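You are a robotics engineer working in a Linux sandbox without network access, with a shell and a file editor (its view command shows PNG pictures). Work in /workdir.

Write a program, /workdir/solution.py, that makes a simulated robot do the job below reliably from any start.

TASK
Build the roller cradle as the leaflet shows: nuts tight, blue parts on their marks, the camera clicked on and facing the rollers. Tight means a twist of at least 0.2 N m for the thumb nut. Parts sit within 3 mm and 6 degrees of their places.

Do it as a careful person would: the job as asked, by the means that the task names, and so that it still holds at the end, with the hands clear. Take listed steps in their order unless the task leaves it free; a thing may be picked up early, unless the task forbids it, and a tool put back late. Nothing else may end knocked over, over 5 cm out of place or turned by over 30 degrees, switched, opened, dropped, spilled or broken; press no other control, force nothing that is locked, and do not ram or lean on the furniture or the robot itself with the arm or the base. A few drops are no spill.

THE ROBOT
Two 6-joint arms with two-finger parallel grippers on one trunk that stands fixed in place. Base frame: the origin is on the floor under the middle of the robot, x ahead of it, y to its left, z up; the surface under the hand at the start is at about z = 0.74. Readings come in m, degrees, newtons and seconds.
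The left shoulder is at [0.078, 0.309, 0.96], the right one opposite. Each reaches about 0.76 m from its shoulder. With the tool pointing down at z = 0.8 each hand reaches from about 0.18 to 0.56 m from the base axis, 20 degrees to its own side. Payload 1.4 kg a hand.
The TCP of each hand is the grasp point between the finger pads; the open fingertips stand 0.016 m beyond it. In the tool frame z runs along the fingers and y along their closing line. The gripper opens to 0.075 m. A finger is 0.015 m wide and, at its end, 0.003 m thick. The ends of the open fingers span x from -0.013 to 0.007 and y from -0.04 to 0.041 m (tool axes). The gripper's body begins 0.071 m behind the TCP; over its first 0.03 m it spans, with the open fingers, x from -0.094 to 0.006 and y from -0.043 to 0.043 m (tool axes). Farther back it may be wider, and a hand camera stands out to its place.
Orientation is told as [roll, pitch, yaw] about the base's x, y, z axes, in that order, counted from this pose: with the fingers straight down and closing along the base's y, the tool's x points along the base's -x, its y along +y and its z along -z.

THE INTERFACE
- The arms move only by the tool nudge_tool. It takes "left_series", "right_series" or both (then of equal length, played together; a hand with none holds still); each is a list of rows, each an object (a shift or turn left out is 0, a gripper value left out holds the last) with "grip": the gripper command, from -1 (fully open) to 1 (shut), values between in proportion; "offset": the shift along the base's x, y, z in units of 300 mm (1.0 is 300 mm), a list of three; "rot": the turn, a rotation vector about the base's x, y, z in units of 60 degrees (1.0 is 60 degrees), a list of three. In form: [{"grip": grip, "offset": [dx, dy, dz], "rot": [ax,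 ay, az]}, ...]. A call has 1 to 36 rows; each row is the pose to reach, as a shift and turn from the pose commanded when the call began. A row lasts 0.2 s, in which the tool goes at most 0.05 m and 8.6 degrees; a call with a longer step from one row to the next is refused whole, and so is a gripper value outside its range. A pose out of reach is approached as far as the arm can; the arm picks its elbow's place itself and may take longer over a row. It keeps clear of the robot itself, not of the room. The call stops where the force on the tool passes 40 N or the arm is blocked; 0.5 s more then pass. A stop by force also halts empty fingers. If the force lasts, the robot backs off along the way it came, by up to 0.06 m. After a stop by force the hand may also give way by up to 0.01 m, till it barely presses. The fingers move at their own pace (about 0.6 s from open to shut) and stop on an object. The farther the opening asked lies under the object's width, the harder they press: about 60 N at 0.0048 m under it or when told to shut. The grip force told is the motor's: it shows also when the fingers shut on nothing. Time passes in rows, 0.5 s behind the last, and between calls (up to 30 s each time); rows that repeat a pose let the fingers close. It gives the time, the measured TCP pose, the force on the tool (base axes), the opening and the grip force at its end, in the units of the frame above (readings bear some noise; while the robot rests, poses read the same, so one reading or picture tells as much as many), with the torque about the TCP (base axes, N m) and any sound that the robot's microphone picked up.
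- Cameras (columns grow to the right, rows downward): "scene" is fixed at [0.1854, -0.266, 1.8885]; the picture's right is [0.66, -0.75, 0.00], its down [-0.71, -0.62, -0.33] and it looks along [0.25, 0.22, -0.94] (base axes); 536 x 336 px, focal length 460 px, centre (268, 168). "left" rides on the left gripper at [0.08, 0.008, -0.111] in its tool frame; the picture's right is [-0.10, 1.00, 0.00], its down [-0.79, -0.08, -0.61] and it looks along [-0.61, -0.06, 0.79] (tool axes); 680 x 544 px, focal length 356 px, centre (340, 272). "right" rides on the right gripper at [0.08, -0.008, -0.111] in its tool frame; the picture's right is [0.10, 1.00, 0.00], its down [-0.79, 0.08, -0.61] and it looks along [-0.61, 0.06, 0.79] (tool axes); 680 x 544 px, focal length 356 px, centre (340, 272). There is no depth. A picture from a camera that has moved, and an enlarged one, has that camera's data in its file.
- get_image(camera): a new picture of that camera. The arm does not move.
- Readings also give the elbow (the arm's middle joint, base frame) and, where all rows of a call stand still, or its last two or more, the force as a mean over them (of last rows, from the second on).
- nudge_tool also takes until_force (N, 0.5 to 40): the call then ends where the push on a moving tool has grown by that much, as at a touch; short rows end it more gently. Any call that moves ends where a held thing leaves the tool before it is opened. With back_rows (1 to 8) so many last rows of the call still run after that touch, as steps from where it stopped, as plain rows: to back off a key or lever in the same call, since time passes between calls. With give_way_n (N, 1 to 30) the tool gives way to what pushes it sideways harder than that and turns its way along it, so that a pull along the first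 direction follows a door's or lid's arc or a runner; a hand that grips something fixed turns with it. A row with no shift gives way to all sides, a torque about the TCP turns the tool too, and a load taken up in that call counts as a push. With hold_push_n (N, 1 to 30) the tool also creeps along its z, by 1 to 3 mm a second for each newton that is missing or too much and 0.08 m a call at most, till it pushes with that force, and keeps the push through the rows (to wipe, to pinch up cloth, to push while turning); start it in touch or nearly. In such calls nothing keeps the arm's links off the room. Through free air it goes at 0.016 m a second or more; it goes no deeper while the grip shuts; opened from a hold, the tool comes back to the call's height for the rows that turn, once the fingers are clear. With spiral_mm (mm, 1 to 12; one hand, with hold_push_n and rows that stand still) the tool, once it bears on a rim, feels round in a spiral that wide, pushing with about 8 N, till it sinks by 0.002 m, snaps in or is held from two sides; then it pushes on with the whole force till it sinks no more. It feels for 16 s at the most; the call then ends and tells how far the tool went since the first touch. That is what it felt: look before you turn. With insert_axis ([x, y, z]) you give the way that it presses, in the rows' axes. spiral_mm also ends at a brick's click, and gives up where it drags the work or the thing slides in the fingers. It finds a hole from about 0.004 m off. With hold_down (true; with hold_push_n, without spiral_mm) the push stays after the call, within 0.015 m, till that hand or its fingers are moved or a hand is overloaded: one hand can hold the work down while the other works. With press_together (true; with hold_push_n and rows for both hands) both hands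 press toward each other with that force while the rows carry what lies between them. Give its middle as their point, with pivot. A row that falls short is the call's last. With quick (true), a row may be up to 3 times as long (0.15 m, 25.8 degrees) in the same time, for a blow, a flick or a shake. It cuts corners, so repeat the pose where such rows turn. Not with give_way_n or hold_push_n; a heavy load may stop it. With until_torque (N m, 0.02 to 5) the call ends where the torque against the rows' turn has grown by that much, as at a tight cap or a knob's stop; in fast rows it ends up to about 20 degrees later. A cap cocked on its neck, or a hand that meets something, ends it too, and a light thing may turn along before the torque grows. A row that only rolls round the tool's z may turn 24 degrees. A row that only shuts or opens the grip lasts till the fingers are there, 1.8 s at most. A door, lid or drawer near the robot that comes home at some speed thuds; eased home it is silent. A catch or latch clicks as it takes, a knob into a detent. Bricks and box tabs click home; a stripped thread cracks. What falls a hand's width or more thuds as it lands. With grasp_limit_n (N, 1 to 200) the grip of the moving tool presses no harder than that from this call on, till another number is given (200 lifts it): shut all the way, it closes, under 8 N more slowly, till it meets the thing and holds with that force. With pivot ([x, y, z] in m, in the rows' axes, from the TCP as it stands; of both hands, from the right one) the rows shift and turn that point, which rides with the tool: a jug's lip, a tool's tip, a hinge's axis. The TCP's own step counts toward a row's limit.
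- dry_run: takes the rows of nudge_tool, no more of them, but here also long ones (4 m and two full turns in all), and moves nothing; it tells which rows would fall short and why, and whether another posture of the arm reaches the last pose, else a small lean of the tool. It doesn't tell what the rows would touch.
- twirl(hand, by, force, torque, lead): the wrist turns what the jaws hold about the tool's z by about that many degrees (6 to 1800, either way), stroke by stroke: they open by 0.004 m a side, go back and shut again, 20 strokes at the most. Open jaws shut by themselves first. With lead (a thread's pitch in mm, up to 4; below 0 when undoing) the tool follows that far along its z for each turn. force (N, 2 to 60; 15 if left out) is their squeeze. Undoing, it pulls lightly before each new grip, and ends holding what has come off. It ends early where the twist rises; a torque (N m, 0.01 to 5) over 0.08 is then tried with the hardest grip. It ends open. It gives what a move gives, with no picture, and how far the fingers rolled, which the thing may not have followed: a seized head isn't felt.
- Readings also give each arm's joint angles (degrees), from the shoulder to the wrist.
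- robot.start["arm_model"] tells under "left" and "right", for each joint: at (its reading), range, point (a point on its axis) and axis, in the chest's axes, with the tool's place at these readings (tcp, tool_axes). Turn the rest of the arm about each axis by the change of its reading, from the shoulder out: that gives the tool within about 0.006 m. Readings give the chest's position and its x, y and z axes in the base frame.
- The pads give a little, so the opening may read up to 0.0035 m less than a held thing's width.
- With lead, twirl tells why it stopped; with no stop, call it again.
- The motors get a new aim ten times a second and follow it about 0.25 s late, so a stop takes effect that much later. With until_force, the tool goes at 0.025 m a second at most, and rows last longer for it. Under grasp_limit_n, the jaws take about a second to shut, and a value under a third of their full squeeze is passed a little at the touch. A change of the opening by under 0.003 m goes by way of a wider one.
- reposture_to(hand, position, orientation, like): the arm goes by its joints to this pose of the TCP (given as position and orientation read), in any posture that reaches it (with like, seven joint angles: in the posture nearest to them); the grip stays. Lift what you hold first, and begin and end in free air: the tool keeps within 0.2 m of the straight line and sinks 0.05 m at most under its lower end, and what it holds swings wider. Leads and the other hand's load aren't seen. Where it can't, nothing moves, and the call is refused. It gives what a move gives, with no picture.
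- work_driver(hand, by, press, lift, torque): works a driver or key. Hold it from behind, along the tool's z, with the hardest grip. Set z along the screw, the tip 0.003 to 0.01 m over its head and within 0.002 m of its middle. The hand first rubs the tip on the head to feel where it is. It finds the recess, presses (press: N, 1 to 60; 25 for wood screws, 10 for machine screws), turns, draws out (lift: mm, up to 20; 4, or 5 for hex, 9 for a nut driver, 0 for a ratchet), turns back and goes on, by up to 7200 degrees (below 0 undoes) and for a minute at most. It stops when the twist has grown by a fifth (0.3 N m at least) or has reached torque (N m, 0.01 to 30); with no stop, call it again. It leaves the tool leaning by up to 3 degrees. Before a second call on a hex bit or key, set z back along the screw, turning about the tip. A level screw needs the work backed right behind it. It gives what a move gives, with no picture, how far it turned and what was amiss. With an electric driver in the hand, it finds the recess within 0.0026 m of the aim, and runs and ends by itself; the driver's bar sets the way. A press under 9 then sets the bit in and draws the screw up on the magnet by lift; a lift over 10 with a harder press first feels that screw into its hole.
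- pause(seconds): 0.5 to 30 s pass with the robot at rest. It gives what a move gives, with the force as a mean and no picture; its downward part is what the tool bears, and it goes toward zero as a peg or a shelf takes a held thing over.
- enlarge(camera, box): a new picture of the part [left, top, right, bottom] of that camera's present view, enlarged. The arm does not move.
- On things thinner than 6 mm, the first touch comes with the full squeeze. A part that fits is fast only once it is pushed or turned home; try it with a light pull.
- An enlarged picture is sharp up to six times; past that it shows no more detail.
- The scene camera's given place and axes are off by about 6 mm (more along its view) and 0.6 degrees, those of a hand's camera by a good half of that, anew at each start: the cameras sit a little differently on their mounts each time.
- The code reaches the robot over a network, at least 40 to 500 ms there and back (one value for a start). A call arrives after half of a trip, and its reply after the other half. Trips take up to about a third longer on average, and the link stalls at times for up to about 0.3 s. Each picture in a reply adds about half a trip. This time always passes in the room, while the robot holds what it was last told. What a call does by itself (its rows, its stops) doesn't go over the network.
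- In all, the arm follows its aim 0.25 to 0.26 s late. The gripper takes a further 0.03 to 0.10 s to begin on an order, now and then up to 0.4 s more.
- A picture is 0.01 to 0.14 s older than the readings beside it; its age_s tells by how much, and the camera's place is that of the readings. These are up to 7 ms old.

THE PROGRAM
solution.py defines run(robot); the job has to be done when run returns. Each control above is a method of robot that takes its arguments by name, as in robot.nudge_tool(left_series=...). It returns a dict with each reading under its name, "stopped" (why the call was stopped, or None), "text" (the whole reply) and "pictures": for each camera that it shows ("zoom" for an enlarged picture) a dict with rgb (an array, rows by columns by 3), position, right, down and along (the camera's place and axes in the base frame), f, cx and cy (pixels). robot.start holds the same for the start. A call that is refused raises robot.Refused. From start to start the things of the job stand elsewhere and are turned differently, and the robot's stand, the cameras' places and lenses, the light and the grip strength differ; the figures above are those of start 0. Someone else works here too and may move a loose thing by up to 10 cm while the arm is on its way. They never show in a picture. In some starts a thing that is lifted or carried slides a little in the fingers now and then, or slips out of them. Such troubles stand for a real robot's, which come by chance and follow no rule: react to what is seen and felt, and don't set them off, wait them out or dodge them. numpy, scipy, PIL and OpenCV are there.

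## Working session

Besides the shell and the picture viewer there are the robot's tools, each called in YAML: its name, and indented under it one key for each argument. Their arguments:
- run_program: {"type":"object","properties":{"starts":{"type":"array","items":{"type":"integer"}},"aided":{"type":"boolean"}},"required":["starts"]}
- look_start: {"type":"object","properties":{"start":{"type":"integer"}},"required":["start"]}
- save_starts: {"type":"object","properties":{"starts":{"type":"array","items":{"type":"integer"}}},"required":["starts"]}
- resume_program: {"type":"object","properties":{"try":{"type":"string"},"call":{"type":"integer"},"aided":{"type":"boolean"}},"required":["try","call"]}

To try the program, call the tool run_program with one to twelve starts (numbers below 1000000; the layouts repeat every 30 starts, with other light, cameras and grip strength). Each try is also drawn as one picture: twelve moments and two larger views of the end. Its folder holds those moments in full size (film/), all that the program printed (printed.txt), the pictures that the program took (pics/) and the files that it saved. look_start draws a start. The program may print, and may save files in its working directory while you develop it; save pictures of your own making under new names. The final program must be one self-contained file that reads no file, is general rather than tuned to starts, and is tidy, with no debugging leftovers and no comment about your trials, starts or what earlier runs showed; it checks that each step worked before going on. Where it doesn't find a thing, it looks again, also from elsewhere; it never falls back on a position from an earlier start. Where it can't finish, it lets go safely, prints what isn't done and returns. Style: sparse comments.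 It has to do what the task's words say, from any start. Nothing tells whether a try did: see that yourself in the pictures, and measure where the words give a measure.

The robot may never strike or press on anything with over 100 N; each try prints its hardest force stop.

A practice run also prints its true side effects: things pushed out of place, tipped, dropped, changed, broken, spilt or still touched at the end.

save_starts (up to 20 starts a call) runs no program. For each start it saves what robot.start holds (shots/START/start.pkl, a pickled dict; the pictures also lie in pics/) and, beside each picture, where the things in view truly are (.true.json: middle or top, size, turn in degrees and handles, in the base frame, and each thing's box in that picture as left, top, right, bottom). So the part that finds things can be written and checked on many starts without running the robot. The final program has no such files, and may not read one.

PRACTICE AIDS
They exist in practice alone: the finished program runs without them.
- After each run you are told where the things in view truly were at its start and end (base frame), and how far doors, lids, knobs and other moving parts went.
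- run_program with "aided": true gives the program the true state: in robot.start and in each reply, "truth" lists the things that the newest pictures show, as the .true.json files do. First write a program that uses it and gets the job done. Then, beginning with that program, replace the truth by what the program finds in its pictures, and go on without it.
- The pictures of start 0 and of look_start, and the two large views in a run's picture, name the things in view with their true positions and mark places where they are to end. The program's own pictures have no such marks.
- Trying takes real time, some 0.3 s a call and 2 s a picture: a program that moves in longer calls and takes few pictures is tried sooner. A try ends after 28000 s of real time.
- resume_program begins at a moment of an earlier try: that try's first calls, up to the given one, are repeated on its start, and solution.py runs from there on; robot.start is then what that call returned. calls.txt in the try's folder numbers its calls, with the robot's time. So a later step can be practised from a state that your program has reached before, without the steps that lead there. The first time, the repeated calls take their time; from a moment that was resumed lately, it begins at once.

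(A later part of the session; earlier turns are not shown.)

```bash
cd /workdir && cat src/m_job.py
```

```text
# ---------------------------------------------------------------- handling parts

def clearance(thing, tool):
    """How far the tool must rise for its fingertips to be level with the thing's top."""
    return max(apply(thing.T, thing.shape.corners)[:, 2].max() - apply(tool, finger_points(0))[:, 2].min(), 0)


class Hands(Eyes):
    def find_again(self, arm, view, thing, least):
        if (self.see(arm, view, [thing], least) or 0) < least:
            self.world.things.remove(thing)
            self.lost = thing.centre
            raise Trouble(f'the {thing.kind.name} is not where it was')

    def take_hold(self, thing, carry):
        arm, kind, world = carry.arm, thing.kind, self.world

        def grasp():
            return kind.nearest_twin(thing.T, carry.start) @ carry.approach

        height = clearance(thing, grasp())
        self.travel(arm, arm.above(grasp(), height + 0.025), carry.opening)
        view = self.look(arm)
        self.find_again(arm, view, thing, 0.5)
        self.review(arm, view, [t for t in world.things if t.kind.pinches and not t.built and 0 < norm(t.centre - thing.centre) < 0.15])
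        if not Relief(world.bodies(thing)).admits(shifted(grasp(), EZ * 0.003)[None], carry.opening - MM)[0]:
            raise Trouble(f'something stands too near the {kind.name}')
        arm.glide([arm.above(grasp(), height + 0.005)])
        slack = np.clip((carry.opening - carry.width) / MM / 8, 0.6, 2)
        arm.settle(arm.cal.tool(arm.above(grasp(), height + 0.003)), (slack, slack, 2.5, 1.5, 1.5, 1.5))
        arm.glide([arm.above(grasp(), h) for h in np.linspace(height, 0.002, int(height / 0.008) + 2)[1:]])
        self.find_again(arm, self.look(arm, thing.centre, 1.5), thing, 0.4)
        arm.settle(grasp())
        before = inv(arm.tool) @ kind.nearest_twin(thing.T, carry.start)
        arm.grip(0)
        if not -4.5 * MM < arm.gap - carry.width < 2 * MM or arm.gap < 2 * MM:
            arm.grip(carry.opening)
            raise Trouble(f'the {kind.name} is not gripped')
        slide = difference(before @ carry.approach, np.eye(4)) * (1, 0, 1, 0, 1, 0)
        arm.held, arm.hold, arm.width = thing, moved(np.eye(4), slide) @ inv(carry.grasp), carry.width

    def pick(self, thing, carry):
        self.take_hold(thing, carry)
        arm, kind = carry.arm, thing.kind
        low = arm.tool[2, 3]
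        arm.rise(0.032 if kind is RAIL else 0.04)
        if arm.tool[2, 3] < low + 0.018:
            self.let_go(arm, carry.opening)
            raise Trouble(f'the {kind.name} is stuck')
        self.look(arm, apply(arm.carried, thing.shape.centre), 1 if kind is RAIL else 1.8)

    def press(self, arm, T, force):
        """Lowers the held thing toward T and gives how far it stays above that."""
        path = arm.line(T @ inv(arm.hold), 3)
        arm.move(arm.led(path) + [arm.pushing(path[-1], force, arm.hold[:3, 3])] * 2)
        return (arm.carried - T)[2, 3]

    def let_go(self, arm, opening):
        thing = arm.held
        thing.T, arm.held = arm.carried, None
        arm.move([arm.q])
        arm.grip(opening)
        arm.rise(clearance(thing, arm.tool) + 0.02, step=8)

    def set_down(self, arm, T=None):
        """Puts the held thing on the table, at T if the hold allows that."""
        thing, world = arm.held, self.world
        relief = Relief(world.bodies(thing))
        stances = [] if T is None else [Stance([arm], thing.kind, T, relief, grasps=arm.grasps)]
        if not stances or np.isinf(stances[0].costs.min()):
            stances = stopovers(world, [arm], thing.kind, relief, thing.kind.rests, arm.grasps)
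        best = min(stances, key=lambda s: s.costs.min() + 9 * (s.T[2, 2] < 0.9), default=None)
        if best is None or np.isinf(best.costs.min()):
            raise Trouble(f'there is no free place for the {thing.kind.name}')
        T, tool, opening = best.chosen(0, 0)
        self.travel(arm, arm.above(tool, 0.025))
        self.look(arm)
        arm.glide(arm.line(shifted(T, EZ * 0.007) @ inv(arm.hold), 6))
        self.press(arm, shifted(T, -EZ * MM), -EZ * 2)
        self.let_go(arm, opening)
        thing.T, thing.level, thing.doubt = T, True, 3.0
        self.find_again(arm, self.look(arm), thing, 0.5)

    def align(self, arm, goal, height, zoom=1.8, limits=(0.5, 0.5, 1, 1, 1, 0.7)):
        """Holds the thing so far above its goal, by sight."""
        for _ in range(5):
            self.look(arm, apply(goal(), EZ * (height + 0.01)), zoom)
            T, point = shifted(goal(), EZ * height) @ inv(arm.hold), arm.hold[:3, 3]
            if np.abs(arm.miss(T, point, limits)[0]).max() < 1.4:
                return
            arm.settle(T, limits, point)

    def insert(self, arm, place, goal, rest):
        """Brings the held thing down, past each rim in turn, till it is `rest` above its goal."""
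        def height():
            return (arm.carried - goal())[2, 3]

        def lower(level):
            if height() > level + 0.008:
                arm.glide(arm.line(shifted(goal(), EZ * (level + 0.005)) @ inv(arm.hold), 3))
            T = shifted(goal(), EZ * level)
            arm.settle(T @ inv(arm.hold), (0.6, 0.6, 1.2, 1.5, 1.5, 1), arm.hold[:3, 3], 4)
            return height() < level + 0.002 or self.press(arm, T, -EZ * 1.5) < 0.002

        for _ in range(6):
            self.align(arm, goal, place.entries[0] + 0.002)
            down = all(lower(level) for level in [*(place.entries - 0.004), rest])
            if arm.clicked or down and norm((arm.carried - goal())[:2, 3]) < 0.004:
                return
            arm.rise(max(place.entries[0] + 0.004 - height(), 0.003))
        raise Trouble(f'the {place.kind.name} does not go in')

    def insert_rail(self, arm, place, goal):
        """The rail is tipped so that one edge dips between the brackets, laid against them and righted."""
        def tipped(angle):
            return turned(goal(), goal()[:3, 0] * -angle * DEG, apply(goal(), EY * 10 * MM))

        point, top, side = arm.hold[:3, 3], place.entries[0], goal()[:3, 1]
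        for _ in range(4):
            self.align(arm, lambda: shifted(tipped(18), -side * 0.003), top + 0.003, 1, (0.8, 0.8, 1, 0.4, 0.6, 0.4))
            for angle, height, force in ((18, top - 0.006, -EZ * 2), (18, top - 0.006, side * 2 - EZ * 2),
                                         (9, top - 0.005, side * 2 - EZ * 2), (0, top - 0.008, side - EZ * 3)):
                self.press(arm, shifted(tipped(angle), EZ * height - side * 0.003 * (force @ side < 0.5)), force)
            self.look(arm)
            if (arm.carried - goal())[2, 3] < top - 0.005:
                self.press(arm, shifted(goal(), EZ * 0.018), -EZ * 0)
                self.align(arm, goal, place.entries[1] + 0.002, 1, (2, 0.5, 1.2, 0.6, 3, 2))
                if self.press(arm, goal(), -EZ * 6) < 0.0015:
                    return
            arm.rise(top + 0.012 - (arm.carried - goal())[2, 3])
        raise Trouble('the rail does not go in')

    def click(self, arm, goal):
        for force in (1, 2, 3, 4.5, 6, 9, 13, 18):
            if not arm.clicked:
                arm.move([arm.pushing(arm.joints(goal() @ inv(arm.hold)), -EZ * force, arm.hold[:3, 3])] * 2)
        arm.move([arm.q])
        if not arm.clicked:
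            raise Trouble('the camera does not click')

    def slide_to(self, arm, mark):
        self.align(arm, lambda: arm.held.kind.nearest_twin(mark, arm.carried), 0.5 * MM, 1.5, (0.8, 0.5, 1, 1, 1, 1.5))

    def stroke(self, arm, seat, grasp, angles, heights, force=0, **options):
        """Turns the hand about the stud, easing in and out, from the first angle and height to the last."""
        def path(rows):
            shares = (1 - np.cos(np.linspace(0, math.pi, rows + 1))) / 2
            a, h = (np.interp(shares, np.linspace(0, 1, len(v)), v) for v in (angles, heights))
            return [arm.joints(shifted(turned(seat, -EZ * a[k]), EZ * h[k]) @ grasp) for k in range(rows + 1)]

        way = path(int(12 * np.abs(np.diff(path(12), axis=0) / PACE).max()) + 2)[1:]
        return arm.send([arm.pushing(q, EZ * force) for q in arm.led(way)] + [way[-1]], **options)

    def start_nut(self, arm, seat):
        arm.grip(LIGHT_GRIP)
        self.stroke(arm, seat, inv(arm.hold), (0, 70 * DEG), (THREAD, THREAD - 70 * DEG * LEAD), -3)
        self.let_go(arm, WIDE_GRIP)

    def screw(self, nut, seat):
        """Runs the thumb nut down its stud, stroke by stroke, with a grip that slips before the thread suffers."""
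        arm, grasp, seat, span = plan_strokes(self.arms, Relief(self.world.bodies(nut)), seat)
        nut.T, nut.level, nut.doubt = shifted(seat, EZ * (nut.T - seat)[2, 3]), False, 1.5
        self.travel(arm, arm.above(nut.T @ grasp, 0.02), WIDE_GRIP)
        seated = False
        for k in range(int(1.5 * THREAD / LEAD / span) + 4):
            if k % 3 == 0 or seated:
                self.find_again(arm, self.look(arm, nut.centre, 1.8), nut, 0.45)
            height = (nut.T - seat)[2, 3]
            if not arm.settle(shifted(seat, EZ * height) @ grasp, (2, 2, 1.6, 2, 2, 5)):
                raise Trouble('the fingers do not get to the thumb nut')
            if seated and height < 0.8 * MM:
                if self.tighten(arm, seat, grasp, span):
                    arm.held, arm.hold = nut, inv(arm.tool) @ seat
                    self.let_go(arm, WIDE_GRIP)
                    return arm
            else:
                arm.grip(LIGHT_GRIP)
                pace = {'quick': True} if height > span * LEAD + 0.5 * MM else {'until_torque': 0.1}
                seated = self.stroke(arm, seat, grasp, (0, span), (max(height, 0), max(height - span * LEAD, 0)), **pace)
                seated = seated or height < span * LEAD
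            angle = (heading(seat[:, 0]) - heading((arm.tool @ inv(grasp))[:, 0]) + 1) % (2 * math.pi) - 1
            height = max(height - angle * LEAD, 0)
            nut.T = shifted(seat, EZ * height)
            arm.grip(WIDE_GRIP)
            self.stroke(arm, seat, grasp, (min(angle, span), 0), height + np.array([2, 5, 5, 4, 0.5]) * MM, quick=True)
        raise Trouble('the thumb nut does not run down')

    def tighten(self, arm, seat, grasp, span):
        arm.grip(0)
        for angle in np.arange(8 * DEG, min(span, 90 * DEG), 4 * DEG):
            arm.move([arm.joints(turned(seat, -EZ * angle) @ grasp)] * 2)
            if arm.twist(seat[:3, 3]) > TIGHT:
                return True


# ---------------------------------------------------------------- the job

class Job(Hands):
    def __init__(self, robot):
        super().__init__(robot)
        self.steps, self.lost = leaflet_steps(), None

    @property
    def places(self):
        return [place for step in self.steps for place in step]

    def choose(self, places):
        """The loose thing that suits the first of these places best, with the others in mind."""
        world, kind = self.world, places[0].kind
        things = [t for t in world.all(kind) if not t.built]
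        if not things:
            raise Trouble(f'no loose {kind.name} is found')
        sources = [Stance(self.arms, kind, t.T, Relief(world.bodies(t))).costs for t in things]
        relief = Relief(world.bodies(*things))
        targets = [Stance(self.arms, kind, p.goal(self.plate), relief).costs for p in places if p.kind is kind][:len(things)]
        costs = np.array([[min((s + t).min(), min(s.min(), 20) + min(t.min(), 20) + 2 * REGRASP) for s in sources] for t in targets])
        costs[0] *= 1.1
        return things[min(itertools.permutations(range(len(things))), key=lambda p: sum(c[i] for c, i in zip(costs, p)))[0]]

    def obstacle(self, thing, place):
        """A loose part that is in the way of taking the thing to its place."""
        world, goal = self.world, place.goal(self.plate)
        loose = [t for t in world.things if t.kind.pinches and not t.built and t is not thing and t.kind is not ROLLER]
        for other in loose:
            if not Relief([other.body]).spares(goal[None], thing.shape.skin[0], 8, -2)[0]:
                return other

        def cost(*gone):
            relief = Relief(world.bodies(thing, *gone))
            return (min(source_stance(self.arms, thing, relief).costs.min(), 30)
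                    + min(target_stance(self.arms, place, goal, relief).costs.min(), 30))

        near = [t for t in loose if min(norm(t.centre - p) for p in (thing.centre, goal[:3, 3])) < 0.2 + t.shape.radius]
        if near and cost() > cost(*near) + 6:
            return min(near, key=lambda t: cost(t) - cost(*[o for o in near if o is not t]))

    def seat(self, arm, place):
        thing, kind = arm.held, place.kind
        stance = target_stance([arm], place, place.goal(self.plate), Relief(self.world.bodies(thing)), arm.grasps)
        if np.isinf(stance.costs.min()):
            raise Trouble(f'the {kind.name} sits badly in the fingers')
        end, tool, opening = stance.chosen(0, 0)

        def goal():
            return kind.nearest_twin(place.goal(self.plate), end)

        self.travel(arm, arm.above(tool, place.entries[0] + 0.015))
        arm.clicked = False
        if kind is RAIL:
            self.insert_rail(arm, place, goal)
        else:
            self.insert(arm, place, goal, {NUT: THREAD, CAMERA: 0.002}.get(kind, 0))
        if kind is NUT:
            return self.start_nut(arm, goal())
        if kind is BRACKET:
            self.press(arm, goal(), goal()[:3, 1] * 2 - EZ * 1.5)
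        if kind is CAMERA:
            self.click(arm, goal)
            place.base.thing.doubt = 1.5
        if kind in (SADDLE, STOP, POST, CAMERA):
            self.slide_to(arm, place.mark(self.plate))
        self.let_go(arm, opening)
        self.accept(arm, thing, place)

    def accept(self, arm, thing, place):
        goal = place.kind.nearest_twin(place.goal(self.plate), thing.T)
        thing.T, thing.level, thing.doubt = goal, False, 1.5
        self.find_again(arm, self.look(arm, thing.centre, 1 if place.kind is RAIL else 1.6), thing, 0.45)
        if norm((inv(goal) @ thing.T)[:3, 3] * (0.3 if thing.kind.colour == BLUE else 1, 1, 1)) > 0.0028:
            raise Trouble(f'the {place.kind.name} is not in its place')
        thing.built, thing.level, thing.doubt, place.thing = True, True, 0.7, thing

    def astray(self, place):
        return place.kind.colour == BLUE and abs((inv(place.mark(self.plate)) @ place.thing.T)[0, 3]) > 1.5 * MM

    def true_up(self, place):
        """Slides a blue part along the rail to its mark; the post goes by the camera once that is on."""
        handle = next((p for p in self.places if p.base is place and p.kind is CAMERA and p.thing), place)
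        stance = Stance(self.arms, handle.kind, handle.thing.T, Relief(self.world.bodies(handle.thing)))
        carry = Carry(self.arms, stance, stance)
        if np.isinf(carry.cost):
            raise Trouble(f'no grasp reaches the {handle.kind.name}')
        self.take_hold(handle.thing, carry)
        self.slide_to(carry.arm, handle.mark(self.plate))
        self.let_go(carry.arm, carry.opening)
        self.accept(carry.arm, place.thing, place)

    def recover(self):
        """Frees the hands and looks for what was lost."""
        for arm in self.arms:
            if arm.held and not arm.holding:
                self.lost = arm.carried[:3, 3] * FLAT + EZ * PLATE_TOP
                self.world.things.remove(arm.held)
                arm.held = None
            if arm.tool[2, 3] < TABLE_Z + 0.15:
                arm.rise(0.05)
            if arm.held:
                self.set_down(arm)
        if self.lost is not None:
            lost, self.lost = self.lost, None
            self.scan_at(lost)
        if self.world.lacking(PARTS):
            self.overview()
            self.search(PARTS)

    def build(self, places):
        place, reason = places[0], None
        for _ in range(10):
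            try:
                if reason:
                    self.recover()
                reason, goal = None, place.goal(self.plate)
                for nut in self.world.all(NUT):
                    if place.kind is NUT and norm(nut.T[:3, 3] - goal[:3, 3]) < THREAD + 0.003:
                        return self.accept(self.screw(nut, goal), nut, place)
                thing = self.choose(places)
                obstacle = self.obstacle(thing, place)
                carry = plan_carry(self.world, self.arms, *([obstacle] if obstacle else [thing, place, goal]))
                if carry is None:
                    self.lost = (obstacle or thing).centre
                    raise Trouble(f'no grasp reaches the {(obstacle or thing).kind.name}')
                self.pick(obstacle or thing, carry)
                if carry.end is goal:
                    self.seat(carry.arm, place)
                else:
                    self.set_down(carry.arm, carry.end)
                if place.thing:
                    return
            except Trouble as trouble:
                reason = trouble
        raise reason or Trouble(f'the {place.kind.name} can not be brought to its place')
```

```bash
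cd /workdir && cat src/k_plan.py src/l_eyes.py
```

```text
# ---------------------------------------------------------------- planning grasps and ways

# room beside each open finger, further margin (mm), cost
ROOMINESS = [(3.5, 0, 2.5), (5, 2, 0.8), (8, 5, 0)]
REGRASP = 3.5


def lean_of(T):
    return np.arctan2(-T[..., 2, 0], -T[..., 2, 2])


def strain(arm, poses):
    """The cost of holding the tool at these poses; infinite if out of reach or against the robot's deck."""
    q, room = arm.cal.room(poses)
    cost = 2 * ramp(room, 12 * DEG, 3 * DEG) + 3 * ramp(q[:, 2], 52 * DEG, 20 * DEG) + 2 * ramp(np.abs(q[:, 4]), 45 * DEG, 80 * DEG)
    ok = (room > 3 * DEG) & (q[:, 2] > 20 * DEG) & (q[:, 2] < 160 * DEG) & (np.abs(q[:, 0]) < 95 * DEG)
    near = ok & (poses[:, 0, 3] < 0.42)
    hand = hand_points(arm.side, q[near], HAND_CORNERS)
    ok[near] = ~((DECK.distance(hand) < 0.01) | (np.linalg.norm((hand - ARM_BASE[arm.side])[..., :2], axis=-1) < 0.07)).any(1)
    return np.where(ok, cost, np.inf)


class Stance:
    """A thing at one pose, and what each of its grasps costs there for each arm.

    twist: the fingers come at it askew and turn it as they shut; sweep: through so many twins it is to be turned on.
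    """

    def __init__(self, arms, kind, T, relief, lift=0.0, twist=0, sweep=0, grasps=None):
        self.kind, self.T = kind, T
        self.grasps, self.widths, costs = grasps or kind.grasps
        self.poses = poses = (T @ kind.twins)[:, None] @ self.grasps
        if twist:
            pads = poses[..., :3, :3] @ TIP
            poses[..., :3, :3] = rot(EZ * twist) @ poses[..., :3, :3]
            poses[..., :3, 3] += pads - poses[..., :3, :3] @ TIP
            costs = costs + np.where(self.widths < 26 * MM, abs(twist) / (5 * DEG), np.inf)
        twin, grasp = np.nonzero((np.abs(poses[..., 2, 1]) < 0.26) & (np.abs(lean_of(poses) - 8 * DEG) < 66 * DEG))
        poses = poses[twin, grasp]
        cost = (np.array([np.maximum(strain(arm, poses), strain(arm, pose(EZ * lift) @ poses) if lift else 0) for arm in arms])
                + ((lean_of(poses) - 15 * DEG) / (35 * DEG)) ** 2 + 8 * np.abs(poses[:, 2, 1]) + costs[grasp] / 2)
        tightness, opening = np.full(len(poses), np.inf), np.zeros(len(poses))
        own, centred = kind.relief(T)
        for width in np.unique(self.widths):
            i = np.flatnonzero((self.widths[grasp] == width) & np.isfinite(cost).any(0))
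            width = (width + 0.04 * abs(math.sin(twist))) / math.cos(twist)
            i = i[own.spares(centred @ poses[i], finger_points(width + 7 * MM), 1) & own.spares(centred @ poses[i], HAND_POINTS, 5)]
            for spare, extra, penalty in ROOMINESS:
                gap = min(width + 2 * spare * MM, OPEN)
                i = i[relief.admits(poses[i], gap, extra) & relief.spares(poses[i], finger_points(width), 1, 1.5 + 0.4 * extra)]
                tightness[i], opening[i] = penalty, gap
        self.table = np.full((len(arms),) + self.poses.shape[:2], np.inf)
        self.table[:, twin, grasp] = cost + tightness
        self.table = np.max([np.roll(self.table, k, 1) for k in range(sweep + 1)], axis=0)
        self.openings = np.zeros(self.poses.shape[:2])
        self.openings[twin, grasp] = opening
        self.costs = self.table.min(1)

    def chosen(self, a, g):
        """The thing's pose as this arm's grasp takes it, the tool's pose and the opening of the fingers."""
        twin = self.table[a, :, g].argmin()
        return self.T @ self.kind.twins[twin], self.poses[twin, g], self.openings[twin, g]


class Carry:
    """One taking up and setting down."""

    def __init__(self, arms, source, target):
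        total = source.costs + target.costs
        a, g = np.unravel_index(total.argmin(), total.shape)
        self.arm, self.cost, self.end = arms[a], total[a, g], target.T
        self.grasp, self.width = source.grasps[g], source.widths[g]
        self.start, tool, self.opening = source.chosen(a, g)
        self.approach = inv(self.start) @ tool


def free_spots(world, relief, count=9):
    free = world.table & (relief.under(GRID, 4) < TABLE_Z + MM) & cv2.morphologyEx(world.bare, cv2.MORPH_CLOSE, np.ones((21, 21)))
    room = cv2.distanceTransform(free, cv2.DIST_L2, 5) * CELL
    merit = np.minimum(room, 0.075) - 0.03 * np.abs(GRID[..., 1]) - 0.1 * np.abs(GRID[..., 0] - 0.38)
    merit[(room < 0.04) | (GRID[..., 0] > 0.56) | (np.abs(GRID[..., 1]) > 0.52) | (cv2.erode(world.table, np.ones((45, 45))) == 0)] = -1
    spots = []
    while len(spots) < count and merit.max() > 0:
        spots.append(GRID[np.unravel_index(merit.argmax(), merit.shape)])
        merit[np.linalg.norm(GRID - spots[-1], axis=-1) < 0.09] = -1
    return spots


def stopovers(world, arms, kind, relief, rests, grasps=None):
    """Stances on free places of the table."""
    stances = []
    for spot, rest in itertools.product(free_spots(world, relief), rests):
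        for yaw in np.arange(0, 360 / kind.repeats(rest) - 1, 30) * DEG:
            T = standing(*spot, yaw) @ rest
            skin = apply(T, kind.shape.skin[0])
            if relief.under(skin, 12).max() < TABLE_Z + MM and world.table[cell_of(skin)].all():
                stances.append(Stance(arms, kind, T, relief, 0.02, grasps=grasps))
    return stances


def source_stance(arms, thing, relief):
    stances = [Stance(arms, thing.kind, thing.T, relief)]
    if stances[0].costs.min() > 4 and thing.kind not in (ROLLER, NUT):
        stances += [Stance(arms, thing.kind, thing.T, relief, twist=a * DEG) for a in (-36, -24, -12, 12, 24, 36)]
    return min(stances, key=lambda s: s.costs.min())


def target_stance(arms, place, goal, relief, grasps=None):
    stance = Stance(arms, place.kind, goal, relief, place.entries[0] + 0.008, sweep=5 * (place.kind is NUT), grasps=grasps)
    stance.costs *= 1.5
    return stance


def plan_carry(world, arms, thing, place=None, goal=None):
    """The next carry on the cheapest way to the place; with no place, one that takes the thing out of the way."""
    kind, relief = thing.kind, Relief(world.bodies(thing))
    source = source_stance(arms, thing, relief)
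    rests = kind.rests[:1] if (thing.T @ kind.twins)[:, 2, 2].max() > 0.9 else kind.rests
    if place is None:
        stops = stopovers(world, arms, kind, Relief(world.bodies()), rests)
        carries = [Carry(arms, source, stop) for stop in stops if norm(stop.T[:3, 3] - thing.centre) > 0.12]
        return min((c for c in carries if np.isfinite(c.cost)), key=lambda c: c.cost, default=None)
    target = target_stance(arms, place, goal, relief)
    best = Carry(arms, source, target)
    regrasp = REGRASP * (3 if kind is ROLLER else 1)
    stops = stopovers(world, arms, kind, relief, rests) if best.cost > source.costs.min() + target.costs.min() + regrasp else []
    if stops:
        costs, onward = np.array([s.costs for s in stops]), target.costs
        for _ in range(3):
            remaining = (costs + onward).min((1, 2)) + regrasp
            onward = np.minimum(onward, (costs + remaining[:, None, None]).min(0))
        totals = (costs + source.costs).min((1, 2)) + remaining
        if totals.min() < best.cost:
            best = Carry(arms, source, stops[totals.argmin()])
    return best if np.isfinite(best.cost) else None


def plan_strokes(arms, relief, seat):
    """The arm and grasp that turn a knob farthest, where a stroke begins, and how far it goes."""
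    plans = []
    for arm, lean in itertools.product(arms, range(-10, 60, 5)):
        R = rot(EY * -lean * DEG) @ DOWN
        x, _, z = (FINGERTIP @ R.T).T
        low = x[z < z.min() + 4 * MM]
        grasp = pose((-(low.min() + low.max()) / 2, 0, 43 * MM - z.min()), R)
        starts = np.array([standing(*seat[:3, 3], heading(ARM_BASE[arm.side] - seat[:3, 3]) + a * DEG) for a in range(0, 360, 5)])
        poses = starts @ grasp
        ok = (np.maximum(strain(arm, poses), strain(arm, pose(EZ * 0.012) @ poses)) < 1.2) & relief.admits(poses, 0.04, 3)
        for a, b in np.flatnonzero(np.diff(np.pad(ok, 1))).reshape(-1, 2):
            plans.append((min(b - a, 43) * 10 - 2 * abs(lean) - 30 * arm.parked, arm, grasp, starts[b - 1], (b - a - 1) * 5 * DEG))
    if max((p[-1] for p in plans), default=0) < 30 * DEG:
        raise Trouble('there is no room to turn the thumb nut')
    return max(plans, key=lambda p: p[0])[1:]


def plan_way(arm, relief, goal, opening):
    """Joint angles of a way to the goal that keeps the hand and its load off everything."""
    load = apply(arm.hold, np.vstack([arm.held.shape.skin[0], arm.held.shape.corners])) if arm.held else np.array([PAD])
    outline = np.vstack([load, HAND_POINTS, finger_points(arm.gap)])
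    ends = np.array([apply(arm.cal.tool(q), load[::9]) for q in (arm.q, goal)])

    @cache
    def clear(a, b):
        n = int(np.abs(np.subtract(b, a) * (1, 1, 1, 0.5, 0.5, 0.3)).max() / (1.5 * DEG)) + 2
        poses = np.array([arm.cal.tool(q) for q in np.linspace(a, b, n)])
        away = np.array([np.linalg.norm(apply(T, load[::9]) - ends, axis=2).max(1).min() for T in poses])
        for near, far, extra in ((0.01, 0.04, 0), (0.04, 0.09, 5), (0.09, 9, 17)):
            some = poses[(away > near) & (away <= far)]
            if (any(DECK.distance(apply(inv(arm.cal.base) @ T, outline)).min() < (3 + extra) * MM for T in some)
                    or not all(relief.admits(some, gap, extra).all() for gap in {arm.gap, opening or arm.gap})
                    or arm.held and not relief.spares(some, load, 3 + extra).all()):
                return False
        return True

    def lifted(q, k):
        up = q - np.array([0, 9, 0, 0, 0, 0]) * k * DEG
        folded = up + np.array([0, -6, 9, 0, 0, 0]) * k * DEG * ramp(q[2], 110 * DEG, 60 * DEG)
        return [np.clip(v, *(LIMITS.T * 0.97)) for v in (q + (up - q) / max(k, 1), folded)][max(2 - k, 0):]

    asides = [moved(arm.tool, np.array([x, 0, 0, 0, 0, a * DEG])) for x in (0.035, 0.01) for a in (0, -15, 15, -28, 28)]
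    starts = [[arm.q]] + [[arm.q, arm.cal.joints(T)] for T in asides if arm.cal.room(T)[1] > 2 * DEG]
    for start, i, k in sorted(itertools.product(starts, range(5), range(5)), key=lambda c: 4 * len(c[0]) + c[1] + c[2]):
        way = start + lifted(start[-1], i) + lifted(goal, k)[::-1] + [goal]
        if all(clear(tuple(a), tuple(b)) for a, b in zip(way, way[1:])):
            return way
    raise Trouble('no free way for the hand')


def plan_view(arm, relief, point, distance, roll=0):
    """Joint angles from which the hand's camera looks steeply down on the point, clear of the fingers."""
    sight = arm.cal.mount[:3, 3] + distance * rot(EY * -21 * DEG)[:, 2]
    out = heading(point - ARM_BASE[arm.side])
    turns = [rot(EZ * out) @ rot(EY * -tip * DEG) @ rot(EZ * yaw * DEG) @ rot(EY * back * DEG) @ DOWN
             for tip in range(0, 61, 6) for yaw in range(-100, 101, 20) for back in (0, 15)]
    poses = np.array([pose(point - R @ sight, R) for R in turns])
    cost = (strain(arm, poses) + 5 * (poses[:, 2, :3] @ unit(sight - arm.cal.mount[:3, 3]))
            + np.abs(arm.cal.room(poses)[0][:, 5] - roll * DEG) / (40 * DEG))
    cost[~relief.admits(poses, OPEN, 17)] = np.inf
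    return arm.cal.joints(poses[cost.argmin()]) if np.isfinite(cost.min()) else None


# ---------------------------------------------------------------- looking

class Eyes:
    """Keeps the world and the arms' calibration in step with the pictures."""

    def __init__(self, robot):
        self.robot, self.world = robot, World()
        self.arms = [Arm(robot, 'left'), Arm(robot, 'right')]
        self.plate = None

    def travel(self, arm, q, opening=None):
        for other in self.arms:
            if other is not arm and q is not arm.home:
                self.park(other)
        if arm.parked:
            arm.anchor()
        way = plan_way(arm, Relief(self.world.bodies(arm.held)), q, opening)
        arm.glide(np.vstack([arm.eased(a, b) for a, b in zip(way, way[1:])]), opening)

    def park(self, arm):
        if not arm.parked:
            self.travel(arm, arm.home)

    def scene_view(self):
        """The scene camera's picture, pieced together from enlargements."""
        view = View(self.robot.get_image(camera='scene')['pictures']['scene'])
        size = np.array(view.rgb.shape[1::-1])
        k = int(np.clip(math.ceil(1000 * norm(view.T[:3, 3] - (0.5, 0, TABLE_Z)) / view.f), 2, 4))
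        tiles, counts = np.unique(view.project(GRID[16:310:7, 30:-50:9]).reshape(-1, 2) * k // size, axis=0, return_counts=True)
        view.rgb = cv2.resize(view.rgb, None, fx=k, fy=k, interpolation=cv2.INTER_CUBIC)
        for tile in tiles[(counts > 8) & (tiles >= 0).all(1) & (tiles < k).all(1)].astype(int):
            left, top, right, bottom = box = np.concatenate([tile * size, (tile + 1) * size])
            sharp = np.asarray(self.robot.enlarge(camera='scene', box=(box / k).tolist())['pictures']['zoom']['rgb'])
            coarse = view.rgb[top:bottom, left:right]
            coarse[:] = np.minimum(cv2.resize(sharp, size) * coarse.mean((0, 1)) / sharp.mean((0, 1)), 255)
        view.f, view.c = view.f * k, (view.c + 0.5) * k - 0.5
        return view

    def robot_bodies(self, looking=None):
        bodies = [body for arm in self.arms if arm is not looking for body in arm.bodies()]
        if looking:
            bodies += finger_bodies(looking.tool, looking.gap) + [(PALM, looking.tool)]
        return bodies

    def blockers(self, arm, *but):
        if arm and arm.held:
            arm.held.T = arm.carried
        return self.robot_bodies(arm) + [t.body for t in self.world.things if t not in but and t.kind not in (PLATE, BOARD)]

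    def see_fingers(self, arm, view):
        cal, tool = arm.cal, arm.tool
        H = np.eye(cal.x.size)[6 * cal.CAMERA:6 * cal.CAMERA + 6]
        B = -lever(-view.T[:3, 3]) @ np.kron(np.eye(2), tool[:3, :3]) @ cal.doubt(H)
        fit = Fit(view, finger_bodies(tool, arm.gap), [(B, (0, 1)), (freedom(tool[:3, 3], 0.5, 0.3), (0, 1))], [(PALM, tool)])
        if fit.search().refine().support.min() > 0.4:
            cal.learn(H, fit.x[:6], fit.cov[:6, :6])
            view.T = arm.tool @ cal.mount
        return fit

    def see(self, arm, view, things, least=0.5):
        """Fits the things and the camera's pose together; gives the first one's score, or None if it is hidden."""
        first, blockers = things[0], self.blockers(arm, *things)
        bodies = [(t.shape, self.world.settled(t)) for t in things]
        if colour_match(view, *bodies[0], blockers)[1] < (0.08 if first is self.plate else 0.2):
            return None
        freedoms = [(loose_freedom(*body, t.doubt, t.level), [k]) for k, (t, body) in enumerate(zip(things, bodies)) if t.doubt]
        if arm:
            H = arm.cal.sensitivity(*arm.state)
            freedoms.append((-lever(-arm.tool[:3, 3]) @ arm.cal.doubt(H), range(len(things))))
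        fit = best_fit(view, bodies, freedoms, blockers)
        score = fit.support[0] * ramp(colour_match(view, first.shape, fit.poses()[0], blockers)[0], 0.25, 0.6)
        if score > least:
            if arm:
                arm.cal.learn(H, fit.x[-6:], fit.cov[-6:, -6:])
                before, view.T = view.T, arm.tool @ arm.cal.mount
            for thing, T, support in zip(things, fit.poses(), fit.support):
                if thing.doubt and support > least:
                    thing.T = view.T @ inv(before) @ T if arm else T
        return score

    def see_hold(self, arm, view):
        """Finds how the held thing sits in the fingers."""
        tool, thing, blockers = arm.tool, arm.held, self.blockers(arm, arm.held)
        if not arm.holding:
            raise Trouble(f'the {thing.kind.name} has slipped')
        fits = []
        for slide in (1, 4):
            B = freedom(apply(tool, PAD), np.array([1.5 * slide, 0.6, 1.5 * slide]), np.array([1.2, 3 * slide, 1.2]), tool)
            fits.append(best_fit(view, [(thing.shape, arm.carried)], [(B, [0])], blockers))
            if fits[-1].support[0] > 0.7:
                break
        fit = max(fits, key=lambda f: f.support[0])
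        if fit.support[0] < 0.4:
            raise Trouble(f'the {thing.kind.name} is not seen in the fingers')
        arm.hold = inv(tool) @ fit.poses()[0]

    def look(self, arm, point=None, zoom=1):
        view = arm.picture(point, zoom)
        self.see(arm, view, [self.plate] + [t for t in self.world.things if t.built and view.shows(t.centre)])
        if arm.held:
            self.see_hold(arm, view)
        return view

    def review(self, arm, view, things):
        """Corrects these things by the picture, and forgets those that are plainly not there."""
        for thing in things:
            near = not arm or norm(thing.centre - view.T[:3, 3]) < 0.42
            if near and colour_match(view, *thing.body, self.blockers(arm, thing))[1] > 0.5:
                score = self.see(arm, view, [thing], 0.6 if arm else 0.5) or 0
                if score > 0.6 and arm:
                    thing.doubt, thing.score = min(thing.doubt, 3), max(thing.score, score)
                elif score < 0.4 and thing.kind.pinches and (arm and thing.score < 0.7 or bare_at(view, thing)):
                    self.world.things.remove(thing)

    def scan(self, arm, view):
        """Goes over all that a hand's picture shows."""
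        world = self.world
        self.review(arm, view, [t for t in world.things if not t.built and t.kind not in (PLATE, LEAFLET)])
        finder = Finder(world, view, self.robot_bodies(arm))
        finder.find([BOARD], 0.08, 0.012, 0.55, 2)
        finder.find_parts(0.62)
        finder.find_on_plate(0.65)
        world.unchecked *= 1 - sample(finder.unexplained, view.project(GRID)) * view.shows(GRID, 50) * (
            np.linalg.norm(GRID - view.T[:3, 3], axis=-1) < 0.42)

    def look_at(self, point, distance=0.28):
        """Brings the nearer hand's camera over the point; gives that arm, or None."""
        for arm in sorted(self.arms, key=lambda a: norm(point - ARM_BASE[a.side]) + 0.1 * norm(point - a.tool[:3, 3])):
            q = plan_view(arm, Relief(self.world.bodies()), point, distance)
            if q is not None:
                self.travel(arm, q, OPEN)
                return arm

    def scan_at(self, point, distance=0.28):
        arm = self.look_at(point, distance)
        if arm:
            self.scan(arm, self.look(arm))
        self.world.unchecked[np.linalg.norm((GRID - point) * FLAT, axis=-1) < 0.06] = 0

    def calibrate(self, arm):
        for x, distance, roll in ((60, 0.3, 0), (0, 0.26, 70), (110, 0.24, -70), (60, 0.22, 20)):
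            point = apply(self.plate.T, -EX * arm.sign * x * MM)
            q = plan_view(arm, Relief(self.world.bodies()), point, distance, roll * arm.sign)
            if q is not None:
                self.travel(arm, q, 0.05)
                view = arm.picture()
                self.see_fingers(arm, view)
                self.see(arm, view, [self.plate])
                if roll == 20:
                    self.scan(arm, view)

    def find_plate(self, view):
        world = self.world
        Finder(world, view, self.robot_bodies()).find_furniture()
        Finder(world, view, []).find_furniture()
        for arm in self.arms:
            if world.lacking([PLATE, LEAFLET]):
                self.travel(arm, LOOKOUT * (-arm.sign, 1, 1, 1, 1, 1), OPEN)
                Finder(world, arm.picture(), self.robot_bodies(arm)).find_furniture()
                self.park(arm)
        for kind in world.lacking([PLATE, LEAFLET]):
            raise Trouble(f'the {kind.name} is not found')
        self.plate = world.all(PLATE)[0]
        T = PLATE.nearest_twin(self.plate.T, standing(0, 0, 0, -math.pi / 2))
        self.plate.T, self.plate.doubt = standing(*T[:2, 3], PLATE_TOP, heading(T[:, 0])), 0

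    def overview(self):
        for arm in self.arms:
            self.park(arm)
        world, view = self.world, self.scene_view()
        if self.plate is None:
            self.find_plate(view)
        for thing in [t for t in world.things if t.kind.pinches and not t.built and bare_at(view, t)]:
            world.things.remove(thing)
        finder = Finder(world, view, self.robot_bodies())
        finder.find_parts()
        known = Finder(world, view, []).unexplained
        world.unchecked = cv2.erode(np.where(view.shows(GRID), sample(known * (1 - view.colours[..., WOOD]), view.project(GRID)), 1), None)

    def search(self, kinds):
        """Looks closely at what is only roughly known and, while one of these kinds lacks, at what is not yet seen."""
        world, tried = self.world, []
        reach = np.min([np.linalg.norm((GRID - base) * FLAT, axis=-1) for base in ARM_BASE.values()], axis=0)
        likely = (reach < 0.77) & (GRID[..., 0] > 0.19) & (np.abs(GRID[..., 1]) < 0.62)
        for _ in range(24):
            hand = max(self.arms, key=lambda a: norm(a.q - a.home)).tool[:3, 3]
            rough = [t for t in world.things if t.doubt > 3 and t.kind is not LEAFLET and t not in tried]
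            unseen = world.unchecked * likely * (0.3 + world.table) * (Relief(world.bodies()).under(GRID, 4) < PLATE_TOP + MM)
            unseen = cv2.GaussianBlur(unseen, (0, 0), 12)
            if rough:
                tried.append(min(rough, key=lambda t: norm(t.centre - hand)))
                self.scan_at(np.mean([t.centre for t in rough if norm(t.centre - tried[-1].centre) < 0.17], axis=0))
            elif world.lacking(kinds) and unseen.max() > 0.02:
                self.scan_at(GRID[np.unravel_index(unseen.argmax(), unseen.shape)])
            else:
                return

    def survey(self):
        self.overview()
        for arm in self.arms:
            self.calibrate(arm)
        self.search(PARTS)
```

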